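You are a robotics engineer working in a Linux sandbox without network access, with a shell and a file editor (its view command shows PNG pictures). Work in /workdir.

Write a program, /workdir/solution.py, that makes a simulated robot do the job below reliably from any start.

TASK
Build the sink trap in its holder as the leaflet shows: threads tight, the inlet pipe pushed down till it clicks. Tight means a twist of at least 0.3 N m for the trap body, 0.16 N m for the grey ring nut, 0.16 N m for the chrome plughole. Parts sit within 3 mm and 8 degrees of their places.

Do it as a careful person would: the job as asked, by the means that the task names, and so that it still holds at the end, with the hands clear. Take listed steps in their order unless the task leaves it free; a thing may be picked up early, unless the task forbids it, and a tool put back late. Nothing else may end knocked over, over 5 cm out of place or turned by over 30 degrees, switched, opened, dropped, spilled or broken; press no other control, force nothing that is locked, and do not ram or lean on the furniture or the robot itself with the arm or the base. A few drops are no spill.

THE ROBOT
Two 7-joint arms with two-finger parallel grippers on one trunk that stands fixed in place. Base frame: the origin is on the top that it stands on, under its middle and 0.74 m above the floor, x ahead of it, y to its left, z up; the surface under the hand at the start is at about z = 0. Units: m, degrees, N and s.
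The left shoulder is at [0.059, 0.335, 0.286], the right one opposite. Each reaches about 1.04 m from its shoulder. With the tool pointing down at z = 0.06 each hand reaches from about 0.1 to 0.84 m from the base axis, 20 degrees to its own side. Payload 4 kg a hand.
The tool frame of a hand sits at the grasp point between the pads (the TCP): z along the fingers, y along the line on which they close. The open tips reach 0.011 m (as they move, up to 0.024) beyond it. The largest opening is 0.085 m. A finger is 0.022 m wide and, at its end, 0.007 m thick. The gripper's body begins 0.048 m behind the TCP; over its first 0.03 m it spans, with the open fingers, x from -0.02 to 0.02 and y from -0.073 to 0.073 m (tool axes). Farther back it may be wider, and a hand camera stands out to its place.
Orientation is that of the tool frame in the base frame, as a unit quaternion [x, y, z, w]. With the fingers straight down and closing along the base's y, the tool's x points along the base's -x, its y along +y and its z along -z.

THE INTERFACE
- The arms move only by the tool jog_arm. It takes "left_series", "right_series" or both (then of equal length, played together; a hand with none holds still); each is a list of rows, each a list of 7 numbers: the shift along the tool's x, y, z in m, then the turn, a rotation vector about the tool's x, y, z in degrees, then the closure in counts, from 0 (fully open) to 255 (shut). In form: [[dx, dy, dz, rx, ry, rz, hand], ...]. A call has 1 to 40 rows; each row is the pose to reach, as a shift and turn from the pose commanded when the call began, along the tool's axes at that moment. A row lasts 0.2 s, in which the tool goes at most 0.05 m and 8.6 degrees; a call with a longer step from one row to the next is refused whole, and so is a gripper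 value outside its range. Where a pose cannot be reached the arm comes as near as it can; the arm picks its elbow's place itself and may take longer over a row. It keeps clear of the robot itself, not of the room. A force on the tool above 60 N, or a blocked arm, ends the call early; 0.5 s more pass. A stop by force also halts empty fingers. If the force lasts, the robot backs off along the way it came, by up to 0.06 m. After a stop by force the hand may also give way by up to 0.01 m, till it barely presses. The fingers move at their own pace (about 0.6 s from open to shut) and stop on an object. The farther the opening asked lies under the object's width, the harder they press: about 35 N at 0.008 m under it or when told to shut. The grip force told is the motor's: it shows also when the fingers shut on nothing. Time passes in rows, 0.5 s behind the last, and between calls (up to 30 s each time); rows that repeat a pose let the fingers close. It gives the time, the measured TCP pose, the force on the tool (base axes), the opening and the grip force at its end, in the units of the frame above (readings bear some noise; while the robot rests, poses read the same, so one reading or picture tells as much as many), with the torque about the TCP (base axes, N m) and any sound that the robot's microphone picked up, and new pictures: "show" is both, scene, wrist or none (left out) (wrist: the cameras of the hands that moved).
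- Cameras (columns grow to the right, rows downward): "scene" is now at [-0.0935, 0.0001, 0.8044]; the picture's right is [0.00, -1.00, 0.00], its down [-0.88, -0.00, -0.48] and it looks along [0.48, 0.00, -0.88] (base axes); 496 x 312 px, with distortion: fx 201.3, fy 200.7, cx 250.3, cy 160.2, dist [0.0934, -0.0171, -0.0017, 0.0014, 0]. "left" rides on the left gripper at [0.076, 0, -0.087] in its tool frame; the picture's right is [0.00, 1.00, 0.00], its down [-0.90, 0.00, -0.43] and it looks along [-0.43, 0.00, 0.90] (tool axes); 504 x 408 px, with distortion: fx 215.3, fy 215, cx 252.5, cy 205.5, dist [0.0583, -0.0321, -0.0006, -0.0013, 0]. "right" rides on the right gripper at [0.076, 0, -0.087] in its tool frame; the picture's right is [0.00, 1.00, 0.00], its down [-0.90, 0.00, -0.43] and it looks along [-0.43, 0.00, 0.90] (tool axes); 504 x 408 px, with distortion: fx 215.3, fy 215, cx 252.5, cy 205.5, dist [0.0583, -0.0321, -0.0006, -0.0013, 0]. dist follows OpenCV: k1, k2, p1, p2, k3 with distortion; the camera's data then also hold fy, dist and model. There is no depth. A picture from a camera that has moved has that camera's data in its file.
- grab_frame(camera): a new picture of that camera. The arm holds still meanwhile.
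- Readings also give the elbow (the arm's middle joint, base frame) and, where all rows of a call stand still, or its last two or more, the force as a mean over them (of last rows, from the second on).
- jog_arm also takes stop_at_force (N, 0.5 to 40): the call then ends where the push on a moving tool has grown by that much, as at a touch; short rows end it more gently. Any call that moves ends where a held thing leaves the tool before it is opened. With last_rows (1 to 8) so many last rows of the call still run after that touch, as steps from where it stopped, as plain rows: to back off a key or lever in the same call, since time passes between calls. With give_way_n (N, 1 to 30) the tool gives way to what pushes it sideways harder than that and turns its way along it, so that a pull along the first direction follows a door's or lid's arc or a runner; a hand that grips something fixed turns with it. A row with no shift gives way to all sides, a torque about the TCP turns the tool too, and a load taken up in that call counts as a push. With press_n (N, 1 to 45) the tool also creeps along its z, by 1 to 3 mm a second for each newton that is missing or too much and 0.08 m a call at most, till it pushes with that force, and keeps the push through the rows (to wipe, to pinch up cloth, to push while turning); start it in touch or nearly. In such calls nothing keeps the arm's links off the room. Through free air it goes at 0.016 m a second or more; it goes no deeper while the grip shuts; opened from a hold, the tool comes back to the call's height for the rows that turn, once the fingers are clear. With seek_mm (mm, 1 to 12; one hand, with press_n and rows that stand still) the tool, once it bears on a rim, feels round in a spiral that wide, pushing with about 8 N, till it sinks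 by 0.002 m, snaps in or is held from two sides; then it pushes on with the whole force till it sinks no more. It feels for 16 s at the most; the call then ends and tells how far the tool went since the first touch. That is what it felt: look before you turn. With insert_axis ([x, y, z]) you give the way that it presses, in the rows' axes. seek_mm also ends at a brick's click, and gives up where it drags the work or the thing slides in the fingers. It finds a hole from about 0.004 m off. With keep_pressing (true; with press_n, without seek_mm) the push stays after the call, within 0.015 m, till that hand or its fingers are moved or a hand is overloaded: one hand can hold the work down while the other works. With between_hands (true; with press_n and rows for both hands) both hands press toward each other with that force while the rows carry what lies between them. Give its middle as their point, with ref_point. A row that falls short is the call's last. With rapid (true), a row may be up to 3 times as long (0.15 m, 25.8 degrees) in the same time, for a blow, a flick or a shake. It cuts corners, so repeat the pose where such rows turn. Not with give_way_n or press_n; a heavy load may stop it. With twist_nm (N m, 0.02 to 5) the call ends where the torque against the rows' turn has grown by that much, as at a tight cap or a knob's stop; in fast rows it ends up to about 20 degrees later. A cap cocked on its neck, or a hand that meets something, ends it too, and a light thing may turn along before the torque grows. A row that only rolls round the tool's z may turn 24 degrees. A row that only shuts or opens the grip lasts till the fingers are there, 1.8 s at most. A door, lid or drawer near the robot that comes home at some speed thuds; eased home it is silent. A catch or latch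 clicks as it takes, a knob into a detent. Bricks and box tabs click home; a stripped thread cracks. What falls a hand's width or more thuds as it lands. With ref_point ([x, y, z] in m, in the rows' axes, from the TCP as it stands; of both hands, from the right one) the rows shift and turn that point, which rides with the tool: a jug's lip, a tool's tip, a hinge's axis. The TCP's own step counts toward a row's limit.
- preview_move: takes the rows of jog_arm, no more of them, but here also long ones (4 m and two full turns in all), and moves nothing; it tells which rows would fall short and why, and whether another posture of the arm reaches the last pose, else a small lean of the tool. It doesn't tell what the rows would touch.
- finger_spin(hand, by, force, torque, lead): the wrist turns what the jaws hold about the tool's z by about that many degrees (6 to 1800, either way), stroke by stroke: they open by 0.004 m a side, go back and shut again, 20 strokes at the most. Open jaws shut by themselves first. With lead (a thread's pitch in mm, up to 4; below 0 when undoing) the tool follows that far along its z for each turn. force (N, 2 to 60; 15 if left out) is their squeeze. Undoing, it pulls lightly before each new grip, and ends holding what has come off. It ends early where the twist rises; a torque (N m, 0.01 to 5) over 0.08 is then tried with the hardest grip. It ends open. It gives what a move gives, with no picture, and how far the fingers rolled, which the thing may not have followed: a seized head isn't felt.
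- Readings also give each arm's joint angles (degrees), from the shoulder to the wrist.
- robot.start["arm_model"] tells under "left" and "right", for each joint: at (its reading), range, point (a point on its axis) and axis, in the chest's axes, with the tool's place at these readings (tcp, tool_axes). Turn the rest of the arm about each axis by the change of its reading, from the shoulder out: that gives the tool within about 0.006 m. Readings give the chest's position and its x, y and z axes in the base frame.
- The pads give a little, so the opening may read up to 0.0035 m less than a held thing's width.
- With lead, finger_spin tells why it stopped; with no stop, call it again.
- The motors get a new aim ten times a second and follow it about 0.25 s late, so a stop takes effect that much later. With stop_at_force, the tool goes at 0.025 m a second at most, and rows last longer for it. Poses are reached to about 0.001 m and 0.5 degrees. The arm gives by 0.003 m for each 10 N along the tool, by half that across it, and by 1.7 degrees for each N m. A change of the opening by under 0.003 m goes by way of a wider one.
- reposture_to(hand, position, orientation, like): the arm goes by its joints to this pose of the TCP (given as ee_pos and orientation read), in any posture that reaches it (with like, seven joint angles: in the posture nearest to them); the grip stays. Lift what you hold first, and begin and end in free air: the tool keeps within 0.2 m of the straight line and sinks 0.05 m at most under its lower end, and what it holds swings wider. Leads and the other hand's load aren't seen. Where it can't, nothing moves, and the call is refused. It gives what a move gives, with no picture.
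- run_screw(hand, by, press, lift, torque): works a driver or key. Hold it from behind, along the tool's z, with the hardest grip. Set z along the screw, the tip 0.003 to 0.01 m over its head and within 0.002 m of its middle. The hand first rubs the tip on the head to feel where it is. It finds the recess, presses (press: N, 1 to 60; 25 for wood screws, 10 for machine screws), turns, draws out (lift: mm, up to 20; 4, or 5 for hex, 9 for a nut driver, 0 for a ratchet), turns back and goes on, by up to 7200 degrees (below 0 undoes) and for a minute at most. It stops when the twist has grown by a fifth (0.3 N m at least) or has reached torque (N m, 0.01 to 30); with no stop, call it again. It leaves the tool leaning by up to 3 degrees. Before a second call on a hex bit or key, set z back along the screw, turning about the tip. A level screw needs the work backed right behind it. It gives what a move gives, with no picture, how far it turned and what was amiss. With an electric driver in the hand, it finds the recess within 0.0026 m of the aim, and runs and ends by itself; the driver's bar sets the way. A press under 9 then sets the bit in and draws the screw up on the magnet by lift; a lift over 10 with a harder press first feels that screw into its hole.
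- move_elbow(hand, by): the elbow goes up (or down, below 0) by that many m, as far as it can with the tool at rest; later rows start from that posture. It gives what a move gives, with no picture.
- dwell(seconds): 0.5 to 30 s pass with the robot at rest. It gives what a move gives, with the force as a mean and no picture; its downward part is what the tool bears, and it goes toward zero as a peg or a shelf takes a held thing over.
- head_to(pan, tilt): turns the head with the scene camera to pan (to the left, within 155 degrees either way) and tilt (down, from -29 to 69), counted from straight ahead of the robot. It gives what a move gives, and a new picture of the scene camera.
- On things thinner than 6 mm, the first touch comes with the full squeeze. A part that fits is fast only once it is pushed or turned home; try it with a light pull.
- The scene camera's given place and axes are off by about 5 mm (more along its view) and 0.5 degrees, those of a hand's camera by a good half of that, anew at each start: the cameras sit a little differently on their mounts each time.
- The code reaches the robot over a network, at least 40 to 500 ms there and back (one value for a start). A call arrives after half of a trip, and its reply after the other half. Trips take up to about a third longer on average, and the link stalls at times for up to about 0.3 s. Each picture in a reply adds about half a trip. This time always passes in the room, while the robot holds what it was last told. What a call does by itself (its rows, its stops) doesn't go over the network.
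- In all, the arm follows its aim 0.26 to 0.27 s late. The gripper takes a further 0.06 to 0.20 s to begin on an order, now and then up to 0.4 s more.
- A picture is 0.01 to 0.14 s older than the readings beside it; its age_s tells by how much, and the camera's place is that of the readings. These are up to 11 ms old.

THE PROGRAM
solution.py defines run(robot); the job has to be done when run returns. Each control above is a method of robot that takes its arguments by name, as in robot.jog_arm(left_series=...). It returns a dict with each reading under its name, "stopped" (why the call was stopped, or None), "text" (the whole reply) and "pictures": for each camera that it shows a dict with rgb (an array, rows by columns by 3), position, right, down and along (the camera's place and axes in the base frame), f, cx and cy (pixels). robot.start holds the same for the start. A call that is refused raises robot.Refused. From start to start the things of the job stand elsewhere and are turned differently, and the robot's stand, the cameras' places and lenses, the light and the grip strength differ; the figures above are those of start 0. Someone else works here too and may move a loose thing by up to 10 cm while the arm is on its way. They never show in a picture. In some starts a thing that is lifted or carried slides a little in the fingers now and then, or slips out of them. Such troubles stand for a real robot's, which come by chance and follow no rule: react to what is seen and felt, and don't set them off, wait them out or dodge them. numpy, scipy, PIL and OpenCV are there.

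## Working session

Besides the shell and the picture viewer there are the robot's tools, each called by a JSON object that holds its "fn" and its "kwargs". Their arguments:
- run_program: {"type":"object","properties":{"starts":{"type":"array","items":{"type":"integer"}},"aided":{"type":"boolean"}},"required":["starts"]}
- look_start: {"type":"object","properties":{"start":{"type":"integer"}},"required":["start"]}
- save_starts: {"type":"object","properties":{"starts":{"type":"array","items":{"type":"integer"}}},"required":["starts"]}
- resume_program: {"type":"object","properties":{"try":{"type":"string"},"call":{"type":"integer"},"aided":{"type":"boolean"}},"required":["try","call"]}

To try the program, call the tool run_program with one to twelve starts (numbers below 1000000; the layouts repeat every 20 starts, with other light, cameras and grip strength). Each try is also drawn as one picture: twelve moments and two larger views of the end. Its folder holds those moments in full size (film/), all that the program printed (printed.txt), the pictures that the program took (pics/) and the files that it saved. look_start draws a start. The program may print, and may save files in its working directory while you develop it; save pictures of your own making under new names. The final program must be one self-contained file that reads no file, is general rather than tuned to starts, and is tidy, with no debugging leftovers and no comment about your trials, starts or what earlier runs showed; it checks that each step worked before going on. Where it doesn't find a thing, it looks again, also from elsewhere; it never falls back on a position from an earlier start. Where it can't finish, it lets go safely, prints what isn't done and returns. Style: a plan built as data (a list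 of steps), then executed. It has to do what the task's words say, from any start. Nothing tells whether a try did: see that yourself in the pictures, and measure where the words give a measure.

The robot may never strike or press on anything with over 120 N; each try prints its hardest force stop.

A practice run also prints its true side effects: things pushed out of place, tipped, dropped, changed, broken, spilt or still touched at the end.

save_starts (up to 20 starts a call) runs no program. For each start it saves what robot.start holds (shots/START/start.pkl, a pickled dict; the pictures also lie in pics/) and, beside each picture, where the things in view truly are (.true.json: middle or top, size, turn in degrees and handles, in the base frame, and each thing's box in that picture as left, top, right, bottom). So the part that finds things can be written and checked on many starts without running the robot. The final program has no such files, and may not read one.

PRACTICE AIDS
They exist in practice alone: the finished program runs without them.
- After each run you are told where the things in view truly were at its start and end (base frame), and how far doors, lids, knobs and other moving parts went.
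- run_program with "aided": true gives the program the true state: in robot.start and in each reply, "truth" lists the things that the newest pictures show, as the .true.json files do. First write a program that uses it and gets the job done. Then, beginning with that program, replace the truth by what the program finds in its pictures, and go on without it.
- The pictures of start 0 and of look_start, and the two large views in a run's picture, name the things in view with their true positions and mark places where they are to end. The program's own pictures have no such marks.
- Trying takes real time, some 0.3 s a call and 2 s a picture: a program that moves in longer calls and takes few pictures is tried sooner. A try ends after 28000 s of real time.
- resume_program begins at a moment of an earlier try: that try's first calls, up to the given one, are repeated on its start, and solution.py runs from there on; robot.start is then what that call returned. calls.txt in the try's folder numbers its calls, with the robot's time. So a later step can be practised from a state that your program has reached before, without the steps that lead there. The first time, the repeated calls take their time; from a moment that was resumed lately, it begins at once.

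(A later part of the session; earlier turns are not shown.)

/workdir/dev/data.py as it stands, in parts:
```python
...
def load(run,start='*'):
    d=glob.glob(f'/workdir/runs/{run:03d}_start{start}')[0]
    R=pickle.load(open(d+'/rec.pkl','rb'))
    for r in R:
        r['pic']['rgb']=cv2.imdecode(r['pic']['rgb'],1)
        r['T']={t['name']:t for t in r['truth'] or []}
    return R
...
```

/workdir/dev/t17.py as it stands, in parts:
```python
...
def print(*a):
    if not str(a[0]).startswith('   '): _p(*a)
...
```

View /workdir/runs/050_start105/film.png

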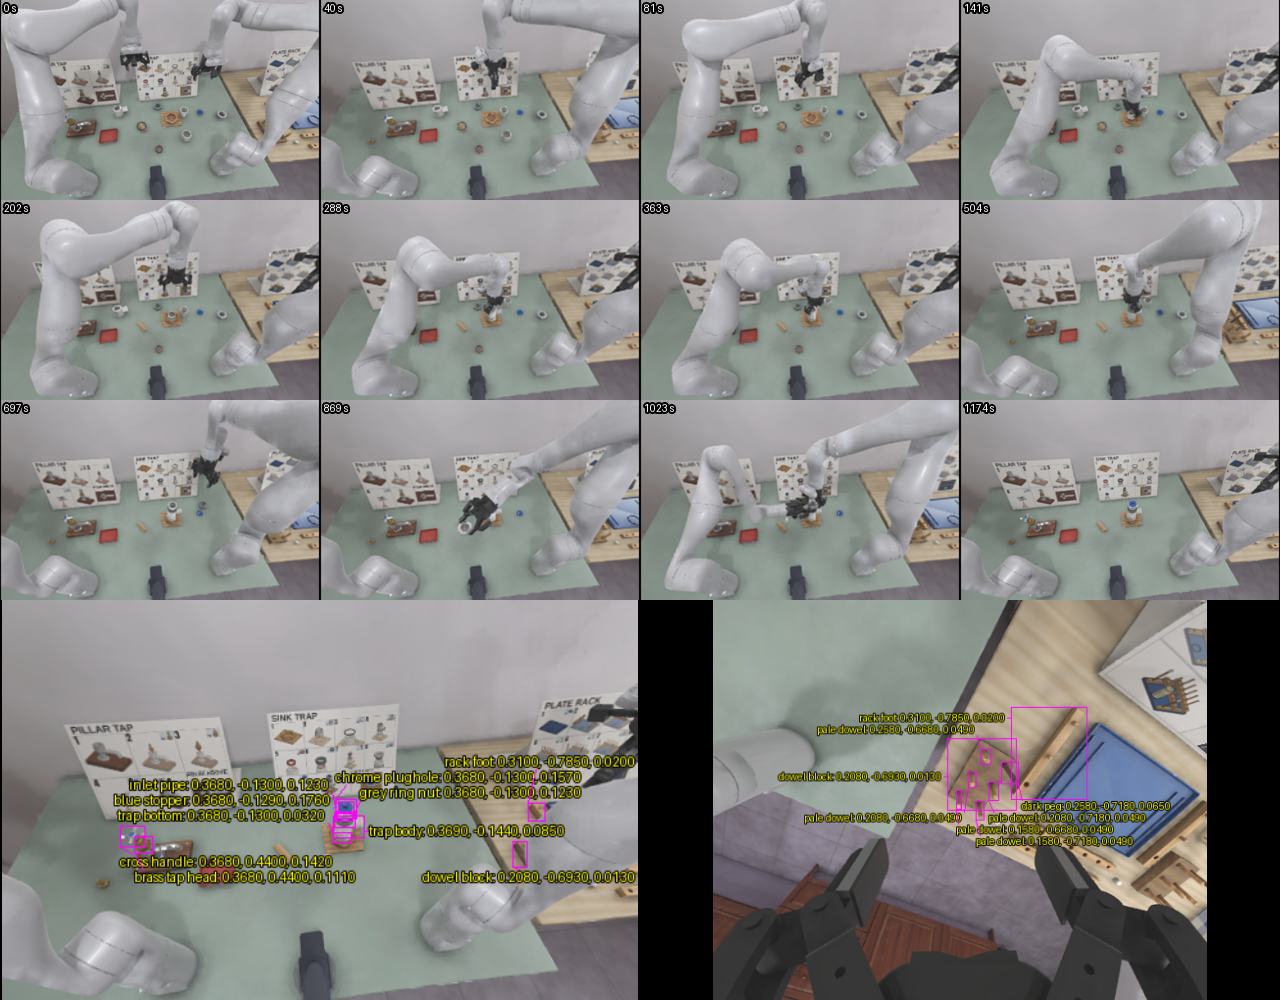

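```bash
cd /workdir && cat > dev/seq.py <<'EOF'
import sys, json, glob, os, numpy as np
for d in sorted(glob.glob(f"runs/{sys.argv[1]}_start*")):
    fs = sorted(f for f in glob.glob(d+"/pics/*.json") if not os.path.basename(f).startswith("000"))
    out=[]
    for f in fs[18:]:
        j=json.load(open(f)); p=np.array(j["position"]); 
        r=np.array(j["right"]); dn=np.array(j["down"]); al=np.array(j["along"])
        z=-0.4341*dn+0.9009*al; x=-0.9009*dn-0.4341*al
        t=p-0.076*x+0.087*z
        b=os.path.basename(f)
        out.append(f"{b[:3]}{b[4]}({t[0]:.2f},{t[1]:.2f},{t[2]:.2f})")
    print(d, len(fs)); print(" ".join(out))
EOF
python dev/seq.py 050 | head -12
```

```text
runs/050_start100 98
065l(0.40,0.11,0.30) 068l(0.40,0.11,0.09) 071l(0.40,0.11,0.30) 074l(0.40,0.11,0.30) 078l(0.36,0.17,0.10) 080l(0.36,0.16,0.10) 083l(0.34,0.16,0.10) 088l(0.35,0.16,0.30) 090l(0.35,0.16,0.09) 094l(0.35,0.17,0.05) 097l(0.35,0.16,0.05) 099l(0.37,-0.03,0.08) 106l(0.37,-0.03,0.11) 109l(0.37,-0.03,0.11) 113l(0.26,0.04,0.30) 115l(0.26,0.04,0.05) 119l(0.26,0.04,0.03) 122l(0.26,0.04,0.03) 124l(0.37,-0.03,0.09) 132l(0.37,-0.03,0.11) 134l(0.37,-0.03,0.11) 139l(0.48,0.23,0.30) 141l(0.47,0.22,0.11) 144l(0.48,0.23,0.08) 147l(0.47,0.23,0.08) 150l(0.37,-0.03,0.15) 156l(0.37,-0.03,0.17) 158l(0.37,-0.03,0.17) 204l(0.37,-0.03,0.17) 206l(0.37,-0.03,0.16) 210l(0.24,0.15,0.30) 212l(0.24,0.14,0.05) 218l(0.24,0.15,0.03) 221l(0.24,0.15,0.03) 223l(0.37,-0.03,0.16) 230l(0.37,-0.03,0.17) 233l(0.37,-0.03,0.17) 237l(0.27,-0.13,0.30) 239l(0.27,-0.13,0.06) 243l(0.27,-0.13,0.02) 246l(0.27,-0.13,0.02) 248l(0.37,-0.03,0.16) 255l(0.37,-0.03,0.18) 257l(0.37,-0.03,0.18) 303l(0.37,-0.03,0.18) 305l(0.37,-0.03,0.18) 309l(0.18,-0.25,0.30) 311l(0.18,-0.25,0.12) 314l(0.18,-0.25,0.08) 317l(0.18,-0.25,0.08) 324l(0.23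,-0.10,0.30) 326l(0.23,-0.10,0.30) 329l(0.24,-0.10,0.10) 331l(0.23,-0.11,0.10) 333l(0.22,-0.10,0.10) 338l(0.23,-0.10,0.30) 340l(0.23,-0.10,0.12) 343l(0.23,-0.10,0.08) 346l(0.23,-0.10,0.08) 349l(0.37,-0.03,0.23) 357l(0.37,-0.03,0.20) 359l(0.37,-0.03,0.20) 361l(0.37,-0.03,0.20) 363l(0.37,-0.03,0.20) 367l(0.27,-0.23,0.30) 370l(0.27,-0.23,0.06) 373l(0.27,-0.23,0.04) 377l(0.27,-0.23,0.04) 379l(0.37,-0.03,0.21) 386l(0.37,-0.03,0.22) 388l(0.37,-0.03,0.22) 448l(0.37,-0.03,0.21) 450l(0.37,-0.03,0.22) 456r(0.35,-0.19,0.30) 458r(0.35,-0.19,0.07) 461r(0.35,-0.19,0.04) 465r(0.35,-0.19,0.04) 467r(0.37,-0.03,0.23) 474r(0.37,-0.03,0.23) 476r(0.37,-0.03,0.23)
runs/050_start101 82
066l(0.35,0.22,0.30) 068l(0.35,0.22,0.09) 072l(0.35,0.23,0.05) 075l(0.35,0.22,0.05) 078l(0.36,-0.03,0.08) 085l(0.37,-0.03,0.11) 087l(0.37,-0.03,0.11) 092l(0.26,0.07,0.30) 094l(0.27,0.07,0.05) 098l(0.26,0.07,0.02) 101l(0.26,0.07,0.03) 103l(0.37,-0.03,0.09) 113l(0.37,-0.03,0.11) 115l(0.37,-0.03,0.11) 120l(0.16,0.04,0.30) 122l(0.16,0.04,0.11) 126l(0.16,0.04,0.08) 129l(0.16,0.04,0.07) 131l(0.37,-0.03,0.15) 138l(0.37,-0.03,0.17) 140l(0.37,-0.03,0.17) 185l(0.37,-0.03,0.16) 187l(0.37,-0.03,0.16) 191l(0.47,0.12,0.30) 194l(0.48,0.12,0.05) 198l(0.47,0.12,0.03) 201l(0.47,0.12,0.03) 203l(0.37,-0.03,0.16) 212l(0.37,-0.03,0.17) 214l(0.37,-0.03,0.17) 218l(0.19,-0.07,0.30) 220l(0.19,-0.07,0.05) 224l(0.20,-0.07,0.02) 227l(0.20,-0.07,0.02) 229l(0.37,-0.03,0.16) 236l(0.37,-0.03,0.18) 239l(0.37,-0.03,0.18) 280l(0.37,-0.03,0.18) 282l(0.37,-0.03,0.17) 286l(0.32,-0.18,0.30) 288l(0.32,-0.18,0.11) 293l(0.32,-0.17,0.08) 296l(0.32,-0.18,0.08) 298l(0.37,-0.03,0.22) 307l(0.37,-0.03,0.20) 309l(0.37,-0.03,0.20) 311l(0.37,-0.03,0.20) 313l(0.37,-0.03,0.20) 320r(0.48,-0.13,0.30) 322r(0.47,-0.14,0.07) 326r(0.48,-0.13,0.04) 330r(0.47,-0.13,0.04) 332r(0.37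,-0.03,0.21) 340r(0.37,-0.03,0.22) 342r(0.37,-0.03,0.22) 405l(0.37,-0.03,0.21) 407l(0.37,-0.03,0.21) 411l(0.25,-0.19,0.30) 413l(0.25,-0.19,0.07) 417l(0.25,-0.19,0.04) 420l(0.25,-0.19,0.04) 422l(0.37,-0.03,0.23) 430l(0.37,-0.03,0.23) 432l(0.37,-0.03,0.23)
runs/050_start102 91
065l(0.24,-0.01,0.30) 068l(0.24,-0.01,0.09) 071l(0.24,-0.00,0.05) 075l(0.24,-0.01,0.05) 077l(0.37,-0.03,0.08) 088l(0.37,-0.03,0.11) 091l(0.37,-0.03,0.11) 095l(0.31,0.12,0.30) 098l(0.30,0.11,0.05) 101l(0.31,0.12,0.03) 104l(0.31,0.12,0.03) 107l(0.37,-0.03,0.09) 114l(0.37,-0.03,0.11) 116l(0.37,-0.03,0.11) 121l(0.47,0.19,0.30) 123l(0.47,0.19,0.11) 126l(0.47,0.19,0.08) 129l(0.47,0.19,0.08) 132l(0.37,-0.03,0.15) 138l(0.37,-0.03,0.17) 141l(0.37,-0.03,0.17) 181l(0.37,-0.03,0.16) 184l(0.37,-0.03,0.17) 192r(0.25,0.25,0.30) 194r(0.25,0.25,0.06) 197r(0.25,0.25,0.03) 200r(0.25,0.25,0.03) 202r(0.37,-0.03,0.16) 209r(0.37,-0.03,0.17) 211r(0.37,-0.03,0.17) 218l(0.43,0.08,0.30) 220l(0.44,0.08,0.06) 225l(0.44,0.08,0.02) 228l(0.44,0.08,0.02) 231l(0.37,-0.03,0.17) 237l(0.37,-0.03,0.18) 239l(0.37,-0.03,0.18) 280l(0.37,-0.03,0.18) 282l(0.37,-0.03,0.18) 288r(0.42,-0.20,0.30) 290r(0.42,-0.20,0.11) 296r(0.42,-0.19,0.08) 299r(0.42,-0.19,0.08) 301r(0.37,-0.03,0.22) 309r(0.37,-0.03,0.20) 312r(0.37,-0.03,0.20) 320r(0.37,-0.03,0.20) 322r(0.37,-0.03,0.20) 329l(0.31,-0.14,0.30) 331l(0.31,-0.14,0.06) 334l(0.31,-0.14,0.04) 337l(0.31,-0.14,0.04) 339l(0.37,-0.03,0.21) 345l(0.37,-0.03,0.22) 347l(0.37,-0.03,0.22) 409l(0.37,-0.03,0.21) 411l(0.37,-0.03,0.22) 415l(0.17,-0.22,0.30) 417l(0.17,-0.22,0.08) 420l(0.17,-0.22,0.04) 423l(0.17,-0.22,0.04) 430l(0.23,-0.10,0.30) 432l(0.23,-0.10,0.30) 435l(0.24,-0.10,0.10) 437l(0.23,-0.11,0.10) 439l(0.22,-0.10,0.10) 444l(0.23,-0.10,0.30) 446l(0.23,-0.10,0.07) 449l(0.23,-0.10,0.04) 452l(0.23,-0.10,0.04) 454l(0.37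,-0.03,0.23) 460l(0.37,-0.03,0.23) 462l(0.37,-0.03,0.23)
runs/050_start103 91
066l(0.26,-0.26,0.30) 069l(0.26,-0.26,0.09) 072l(0.26,-0.26,0.05) 076l(0.26,-0.26,0.05) 078l(0.37,-0.13,0.08) 085l(0.37,-0.13,0.11) 088l(0.37,-0.13,0.11) 092l(0.32,0.02,0.30) 095l(0.32,0.02,0.05) 098l(0.32,0.02,0.03) 101l(0.32,0.02,0.03) 104l(0.37,-0.13,0.09) 111l(0.37,-0.13,0.11) 113l(0.37,-0.13,0.11) 120r(0.14,0.04,0.30) 123r(0.14,0.04,0.11) 126r(0.14,0.04,0.08) 129r(0.14,0.04,0.08) 132r(0.37,-0.13,0.15) 138r(0.37,-0.13,0.17) 141r(0.37,-0.13,0.17) 179r(0.37,-0.13,0.17) 182r(0.37,-0.13,0.17) 188l(0.37,0.12,0.30) 191l(0.37,0.12,0.05) 194l(0.37,0.12,0.03) 197l(0.37,0.12,0.03) 202l(0.38,0.11,0.30) 205l(0.38,0.11,0.30) 208l(0.38,0.12,0.10) 210l(0.39,0.11,0.10) 212l(0.37,0.11,0.10) 217l(0.38,0.12,0.30) 219l(0.38,0.12,0.05) 222l(0.38,0.12,0.03) 225l(0.38,0.12,0.03) 227l(0.37,-0.13,0.16) 234l(0.37,-0.13,0.17) 236l(0.37,-0.13,0.17) 243r(0.37,-0.37,0.30) 245r(0.37,-0.37,0.06) 248r(0.37,-0.37,0.02) 251r(0.37,-0.37,0.02) 253r(0.37,-0.13,0.16) 260r(0.37,-0.13,0.18) 262r(0.37,-0.13,0.18) 303r(0.37,-0.13,0.18) 305r(0.37,-0.13,0.18) 310r(0.41,-0.25,0.30) 312r(0.41,-0.26,0.11) 315r(0.41,-0.25,0.08) 318r(0.41,-0.25,0.08) 320r(0.37,-0.13,0.22) 328r(0.37,-0.13,0.20) 330r(0.37,-0.13,0.20) 332r(0.37,-0.13,0.20) 334r(0.37,-0.13,0.20) 338r(0.45,-0.00,0.30) 340r(0.45,0.00,0.07) 343r(0.45,0.00,0.04) 346r(0.45,0.00,0.04) 348r(0.37,-0.13,0.21) 355r(0.37,-0.13,0.22) 357r(0.37,-0.13,0.22) 415l(0.37,-0.13,0.21) 417l(0.37,-0.13,0.22) 422l(0.26,-0.13,0.30) 424l(0.26,-0.13,0.07) 427l(0.26,-0.13,0.04) 430l(0.26,-0.13,0.04) 432l(0.37,-0.13,0.23) 438l(0.37,-0.13,0.23) 440l(0.37,-0.13,0.23)
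runs/050_start104 100
065l(0.27,-0.04,0.30) 068l(0.27,-0.04,0.09) 071l(0.27,-0.03,0.05) 075l(0.27,-0.03,0.05) 077l(0.37,-0.03,0.08) 084l(0.37,-0.03,0.11) 087l(0.37,-0.03,0.11) 091l(0.28,0.11,0.30) 094l(0.28,0.11,0.05) 097l(0.28,0.11,0.03) 100l(0.28,0.11,0.03) 103l(0.37,-0.03,0.09) 110l(0.37,-0.03,0.11) 112l(0.37,-0.03,0.11) 120r(0.41,0.12,0.30) 122r(0.41,0.12,0.11) 125r(0.41,0.12,0.08) 128r(0.41,0.12,0.08) 131r(0.37,-0.03,0.15) 137r(0.37,-0.03,0.17) 140r(0.37,-0.03,0.17) 181r(0.37,-0.03,0.17) 183r(0.37,-0.03,0.16) 187r(0.22,0.26,0.30) 189r(0.22,0.26,0.05) 193r(0.22,0.26,0.03) 196r(0.22,0.26,0.03) 203r(0.33,0.20,0.30) 205r(0.33,0.20,0.30) 208r(0.32,0.20,0.10) 211r(0.33,0.21,0.10) 213r(0.34,0.20,0.10) 218r(0.33,0.20,0.30) 220r(0.33,0.20,0.06) 223r(0.33,0.20,0.03) 226r(0.33,0.20,0.03) 228r(0.37,-0.03,0.16) 237r(0.37,-0.03,0.17) 239r(0.37,-0.03,0.17) 243r(0.43,-0.16,0.30) 245r(0.43,-0.16,0.06) 248r(0.43,-0.16,0.02) 252r(0.43,-0.16,0.02) 254r(0.37,-0.03,0.16) 260r(0.37,-0.03,0.18) 262r(0.37,-0.03,0.18) 304r(0.37,-0.03,0.18) 306r(0.37,-0.03,0.18) 310r(0.42,-0.26,0.30) 312r(0.42,-0.25,0.11) 315r(0.42,-0.26,0.08) 318r(0.42,-0.26,0.08) 321r(0.37,-0.03,0.22) 328r(0.37,-0.03,0.20) 330r(0.37,-0.03,0.20) 338r(0.37,-0.03,0.20) 340r(0.37,-0.03,0.20) 344r(0.17,0.05,0.30) 346r(0.17,0.05,0.06) 349r(0.17,0.05,0.04) 352r(0.17,0.05,0.04) 354r(0.37,-0.03,0.21) 361r(0.37,-0.03,0.22) 363r(0.37,-0.03,0.22) 422l(0.37,-0.03,0.22) 424l(0.37,-0.03,0.21) 429l(0.30,-0.29,0.30) 431l(0.30,-0.29,0.08) 434l(0.30,-0.29,0.04) 437l(0.30,-0.29,0.04) 443l(0.32,-0.21,0.30) 445l(0.32,-0.20,0.30) 449l(0.34,-0.22,0.11) 451l(0.33,-0.24,0.10) 453l(0.32,-0.23,0.10) 459r(0.33,-0.22,0.30) 461r(0.33,-0.23,0.07) 464r(0.33,-0.23,0.04) 469r(0.33,-0.23,0.04) 471r(0.37,-0.03,0.23) 477r(0.37,-0.03,0.23) 479r(0.37,-0.03,0.23)
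runs/050_start105 118
067l(0.23,-0.20,0.30) 070l(0.23,-0.19,0.09) 075l(0.23,-0.20,0.05) 080l(0.23,-0.20,0.05) 082l(0.37,-0.13,0.08) 091l(0.37,-0.13,0.11) 094l(0.37,-0.13,0.11) 099l(0.33,0.06,0.30) 101l(0.34,0.06,0.05) 104l(0.33,0.06,0.03) 108l(0.33,0.06,0.03) 110l(0.37,-0.13,0.09) 117l(0.37,-0.13,0.11) 119l(0.37,-0.13,0.11) 127r(0.38,-0.21,0.30) 129r(0.38,-0.21,0.11) 132r(0.38,-0.21,0.08) 137r(0.38,-0.21,0.08) 147l(0.45,0.21,0.30) 149l(0.45,0.21,0.11) 153l(0.45,0.20,0.07) 156l(0.45,0.21,0.08) 158l(0.37,-0.13,0.15) 165l(0.37,-0.13,0.17) 167l(0.37,-0.13,0.17) 210l(0.37,-0.13,0.16) 212l(0.37,-0.13,0.17) 216l(0.18,-0.03,0.30) 218l(0.18,-0.03,0.05) 221l(0.18,-0.03,0.03) 225l(0.18,-0.03,0.03) 227l(0.37,-0.13,0.16) 235l(0.37,-0.13,0.17) 237l(0.37,-0.13,0.17) 244r(0.47,-0.05,0.30) 246r(0.47,-0.05,0.06) 251r(0.47,-0.05,0.02) 254r(0.47,-0.05,0.02) 256r(0.37,-0.13,0.16) 263r(0.37,-0.13,0.18) 266r(0.37,-0.13,0.18) 304r(0.37,-0.13,0.18) 306r(0.37,-0.13,0.18) 309r(0.46,-0.25,0.30) 311r(0.46,-0.25,0.30) 315r(0.46,-0.24,0.11) 317r(0.47,-0.25,0.10) 319r(0.46,-0.26,0.10) 324r(0.46,-0.25,0.30) 326r(0.46,-0.25,0.11) 329r(0.46,-0.25,0.08) 332r(0.46,-0.25,0.08) 334r(0.37,-0.13,0.22) 344r(0.37,-0.13,0.20) 346r(0.37,-0.13,0.20) 348r(0.37,-0.13,0.20) 350r(0.37,-0.13,0.20) 354r(0.35,-0.46,0.30) 356r(0.35,-0.46,0.07) 359r(0.35,-0.46,0.04) 362r(0.35,-0.46,0.04) 368r(0.40,-0.28,0.30) 370r(0.40,-0.27,0.30) 373r(0.44,-0.35,0.10) 375r(0.45,-0.36,0.10) 377r(0.44,-0.37,0.10) 382r(0.44,-0.37,0.30) 384r(0.44,-0.37,0.08) 387r(0.44,-0.37,0.03) 390r(0.44,-0.37,0.04) 403r(0.18,-0.03,0.30) 405r(0.18,-0.02,0.30) 408r(0.16,-0.00,0.10) 410r(0.17,0.00,0.10) 413r(0.18,-0.01,0.10) 417r(0.17,-0.00,0.30) 419r(0.17,-0.00,0.09) 422r(0.17,-0.00,0.04) 425r(0.17,-0.00,0.04) 438r(0.18,0.02,0.30) 440r(0.18,0.03,0.30) 443r(0.17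,0.03,0.10) 445r(0.18,0.04,0.10) 448r(0.19,0.02,0.10) 452r(0.18,0.02,0.30) 454r(0.18,0.03,0.07) 457r(0.18,0.02,0.04) 461r(0.18,0.02,0.04) 463r(0.37,-0.13,0.21) 470r(0.37,-0.13,0.22) 472r(0.37,-0.13,0.22) 528l(0.37,-0.13,0.21) 530l(0.37,-0.13,0.22) 536r(0.39,-0.33,0.30) 539r(0.39,-0.33,0.08) 543r(0.38,-0.32,0.04) 546r(0.38,-0.32,0.04) 548r(0.37,-0.13,0.23) 555r(0.37,-0.13,0.23) 557r(0.37,-0.13,0.23)Exception ignored on flushing sys.stdout:
BrokenPipeError: [Errno 32] Broken pipe
```

```bash
cd /workdir && cat > dev/events.py <<'EOF'
import sys, json, glob, os, numpy as np, cv2
tiles=[]
for d in sorted(glob.glob(f"runs/{sys.argv[1]}_start*")):
    fs = sorted(f for f in glob.glob(d+"/pics/*.json") if not os.path.basename(f).startswith("000"))[18:]
    T=[]
    for f in fs:
        j=json.load(open(f)); p=np.array(j["position"]); dn=np.array(j["down"]); al=np.array(j["along"])
        T.append(p-0.076*(-0.9009*dn-0.4341*al)+0.087*(-0.4341*dn+0.9009*al))
    T=np.array(T); ev=[]
    for i in range(1,len(T)-3):
        if T[i,2]>0.29 and T[i+1,2]>0.29 and T[i+2,2]<0.29:
            ev.append(i)
    print(d[-8:], len(fs)+18, [(os.path.basename(fs[i])[:5], "prev",T[i-1].round(2).tolist(), "close", T[i+3].round(2).tolist()) for i in ev])
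    for i in ev:
        k=i-1 if T[i-1,2]<0.29 else i-2
        row=[]
        for m,lab in ((k,"before"),(i+3,"found")):
            im=cv2.resize(cv2.imread(fs[m][:-5]+".png"),(252,204),interpolation=cv2.INTER_AREA)
            cv2.putText(im,f"{d[-3:]} {os.path.basename(fs[m])[:3]} {lab}",(3,14),0,0.5,(0,255,255),1)
            row.append(im)
        tiles.append(np.hstack(row))
while len(tiles)%3: tiles.append(np.zeros_like(tiles[0]))
cv2.imwrite(f"dev/events_{sys.argv[1]}.png",np.vstack([np.hstack(tiles[i:i+3]) for i in range(0,len(tiles),3)]))
EOF
python dev/events.py 050
```

```text
start100 98 [('071_l', 'prev', [0.4, 0.11, 0.09], 'close', [0.36, 0.16, 0.1]), ('324_l', 'prev', [0.18, -0.25, 0.08], 'close', [0.23, -0.11, 0.1])]
start101 82 []
start102 91 [('430_l', 'prev', [0.17, -0.22, 0.04], 'close', [0.23, -0.11, 0.1])]
start103 91 [('202_l', 'prev', [0.37, 0.12, 0.03], 'close', [0.39, 0.11, 0.1])]
start104 100 [('203_r', 'prev', [0.22, 0.26, 0.03], 'close', [0.33, 0.21, 0.1]), ('443_l', 'prev', [0.3, -0.29, 0.04], 'close', [0.33, -0.24, 0.1])]
start105 118 [('309_r', 'prev', [0.37, -0.13, 0.18], 'close', [0.47, -0.25, 0.1]), ('368_r', 'prev', [0.35, -0.46, 0.04], 'close', [0.45, -0.36, 0.1]), ('403_r', 'prev', [0.44, -0.37, 0.04], 'close', [0.17, 0.0, 0.1]), ('438_r', 'prev', [0.17, -0.0, 0.04], 'close', [0.18, 0.04, 0.1])]
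start106 98 [('073_l', 'prev', [0.42, 0.29, 0.09], 'close', [0.44, 0.36, 0.1]), ('257_l', 'prev', [0.13, -0.18, 0.02], 'close', [0.23, -0.11, 0.1])]
start107 100 [('086_r', 'prev', [0.16, 0.1, 0.05], 'close', [0.29, 0.04, 0.1]), ('388_l', 'prev', [0.28, -0.26, 0.04], 'close', [0.3, -0.24, 0.1])]
start108 100 [('212_r', 'prev', [0.21, 0.29, 0.03], 'close', [0.33, 0.21, 0.11]), ('464_l', 'prev', [0.17, -0.29, 0.04], 'close', [0.28, -0.14, 0.1])]
start109 107 [('141_r', 'prev', [0.47, 0.08, 0.08], 'close', [0.48, 0.07, 0.1]), ('258_l', 'prev', [0.27, -0.19, 0.06], 'close', [0.35, -0.15, 0.1]), ('356_l', 'prev', [0.16, -0.27, 0.08], 'close', [0.19, -0.06, 0.1])]
start110 91 [('248_l', 'prev', [0.29, -0.3, 0.02], 'close', [0.47, 0.07, 0.1])]
start111 82 []
```

View /workdir/dev/events_050.png

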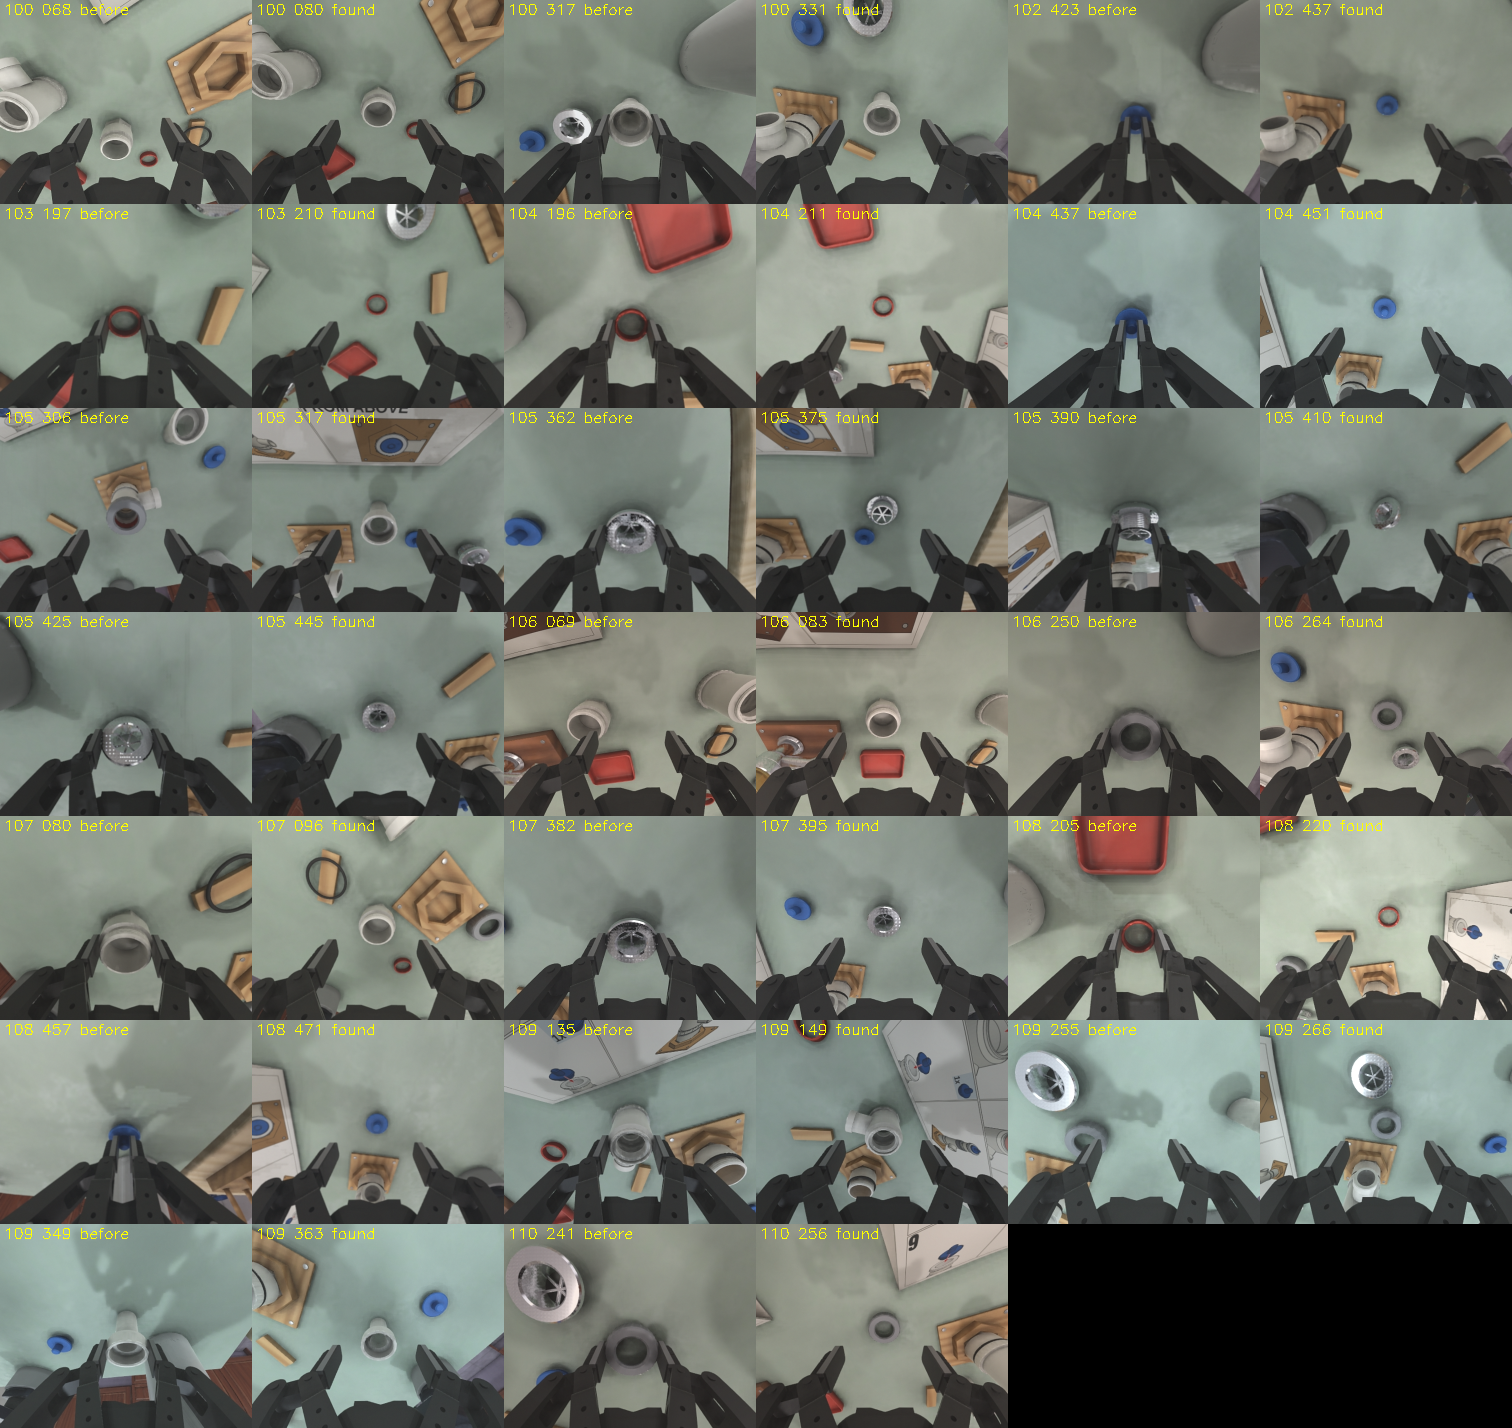

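```bash
cd /workdir && cat > dev/between.py <<'EOF'
import sys, json, glob, os, numpy as np
for d in sorted(glob.glob(f"runs/{sys.argv[1]}_start*")):
    fs = sorted(f for f in glob.glob(d+"/pics/*.json") if not os.path.basename(f).startswith("000"))
    calls=[l.split() for l in open(d+"/calls.txt")]
    grabs=[i for i,c in enumerate(calls) if c[3]=="grab_frame"]
    T=[]
    for f in fs:
        j=json.load(open(f)); p=np.array(j["position"]); dn=np.array(j["down"]); al=np.array(j["along"])
        T.append(p-0.076*(-0.9009*dn-0.4341*al)+0.087*(-0.4341*dn+0.9009*al))
    T=np.array(T)
    for i in range(19,len(T)-3):
        if T[i,2]>0.29 and T[i+1,2]>0.29 and T[i+2,2]<0.29:
            a,b=grabs[i-1],grabs[i]
            k=next((m for m in range(i+5,len(T)) if T[m,2]>0.29),i)
            print(d[-3:],os.path.basename(fs[i])[:5],T[i-1].round(3),"->",T[min(k+3,len(T)-1)].round(3),[(calls[m][3][:4],round(float(calls[m][1])-float(calls[m-1][1]),1)) for m in range(a+1,b)])
EOF
python dev/between.py 050
```

```text
100 071_l [0.401 0.115 0.091] -> [0.349 0.165 0.047] [('jog_', 2.4), ('jog_', 2.8)]
100 324_l [ 0.18  -0.249  0.078] -> [ 0.231 -0.101  0.078] [('jog_', 9.1), ('jog_', 3.8), ('jog_', 1.3), ('jog_', 2.2), ('jog_', 2.9)]
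102 430_l [ 0.169 -0.219  0.042] -> [ 0.231 -0.101  0.043] [('jog_', 10.6), ('jog_', 3.9), ('jog_', 1.4), ('jog_', 2.6), ('jog_', 2.5)]
103 202_l [0.373 0.117 0.028] -> [0.377 0.117 0.028] [('jog_', 1.5), ('jog_', 1.3), ('jog_', 2.4), ('jog_', 2.8)]
104 203_r [0.22  0.258 0.028] -> [0.33  0.202 0.029] [('jog_', 8.5), ('jog_', 3.9), ('jog_', 1.2), ('jog_', 2.4), ('jog_', 2.8)]
104 443_l [ 0.3   -0.288  0.043] -> [ 0.331 -0.226  0.042] [('jog_', 9.4), ('jog_', 3.7), ('jog_', 1.2), ('jog_', 2.5), ('jog_', 2.6)]
105 309_r [ 0.367 -0.13   0.176] -> [ 0.455 -0.25   0.078] [('jog_', 3.3), ('jog_', 2.2)]
105 368_r [ 0.349 -0.456  0.036] -> [ 0.445 -0.37   0.036] [('jog_', 4.5), ('jog_', 1.6), ('jog_', 2.1), ('jog_', 3.0)]
105 403_r [ 0.445 -0.37   0.036] -> [ 0.168 -0.002  0.039] [('jog_', 6.5), ('jog_', 4.1), ('repo', 8.0), ('jog_', 3.1), ('jog_', 5.4), ('jog_', 3.5), ('jog_', 1.6), ('jog_', 2.5), ('jog_', 3.2), ('repo', 7.9), ('jog_', 2.3)]
105 438_r [ 0.168 -0.002  0.039] -> [0.18  0.024 0.037] [('jog_', 6.3), ('jog_', 2.7), ('repo', 7.9), ('jog_', 3.2), ('jog_', 5.3), ('jog_', 3.6), ('jog_', 1.3), ('jog_', 2.6), ('jog_', 3.1), ('repo', 7.9), ('jog_', 2.4)]
106 073_l [0.424 0.292 0.091] -> [0.429 0.359 0.047] [('jog_', 2.2), ('jog_', 2.7)]
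106 257_l [ 0.127 -0.184  0.022] -> [ 0.229 -0.1    0.022] [('jog_', 8.6), ('jog_', 3.6), ('jog_', 1.3), ('jog_', 2.4), ('jog_', 3.9)]
107 086_r [0.16  0.1   0.047] -> [0.28  0.037 0.047] [('jog_', 3.8), ('jog_', 1.6), ('jog_', 2.3), ('jog_', 3.3)]
107 388_l [ 0.278 -0.263  0.037] -> [ 0.295 -0.228  0.036] [('jog_', 3.1), ('jog_', 1.5), ('jog_', 2.3), ('jog_', 3.1)]
108 212_r [0.213 0.288 0.028] -> [0.33  0.201 0.028] [('jog_', 8.9), ('jog_', 3.8), ('jog_', 1.3), ('jog_', 2.4), ('jog_', 2.8)]
108 464_l [ 0.166 -0.293  0.042] -> [ 0.281 -0.126  0.043] [('jog_', 8.5), ('jog_', 3.5), ('jog_', 1.2), ('jog_', 2.4), ('jog_', 4.2)]
109 141_r [0.468 0.078 0.076] -> [0.472 0.058 0.075] [('jog_', 2.3), ('jog_', 1.4), ('jog_', 2.0), ('jog_', 1.9)]
109 258_l [ 0.274 -0.189  0.055] -> [ 0.346 -0.143  0.021] [('jog_', 2.3), ('jog_', 2.8)]
109 356_l [ 0.157 -0.266  0.078] -> [ 0.182 -0.052  0.08 ] [('jog_', 8.9), ('jog_', 3.5), ('jog_', 1.2), ('jog_', 2.2), ('jog_', 4.2)]
110 248_l [ 0.287 -0.296  0.023] -> [0.456 0.076 0.022] [('jog_', 13.4), ('jog_', 3.8), ('jog_', 1.3), ('jog_', 2.5), ('jog_', 2.4)]
```

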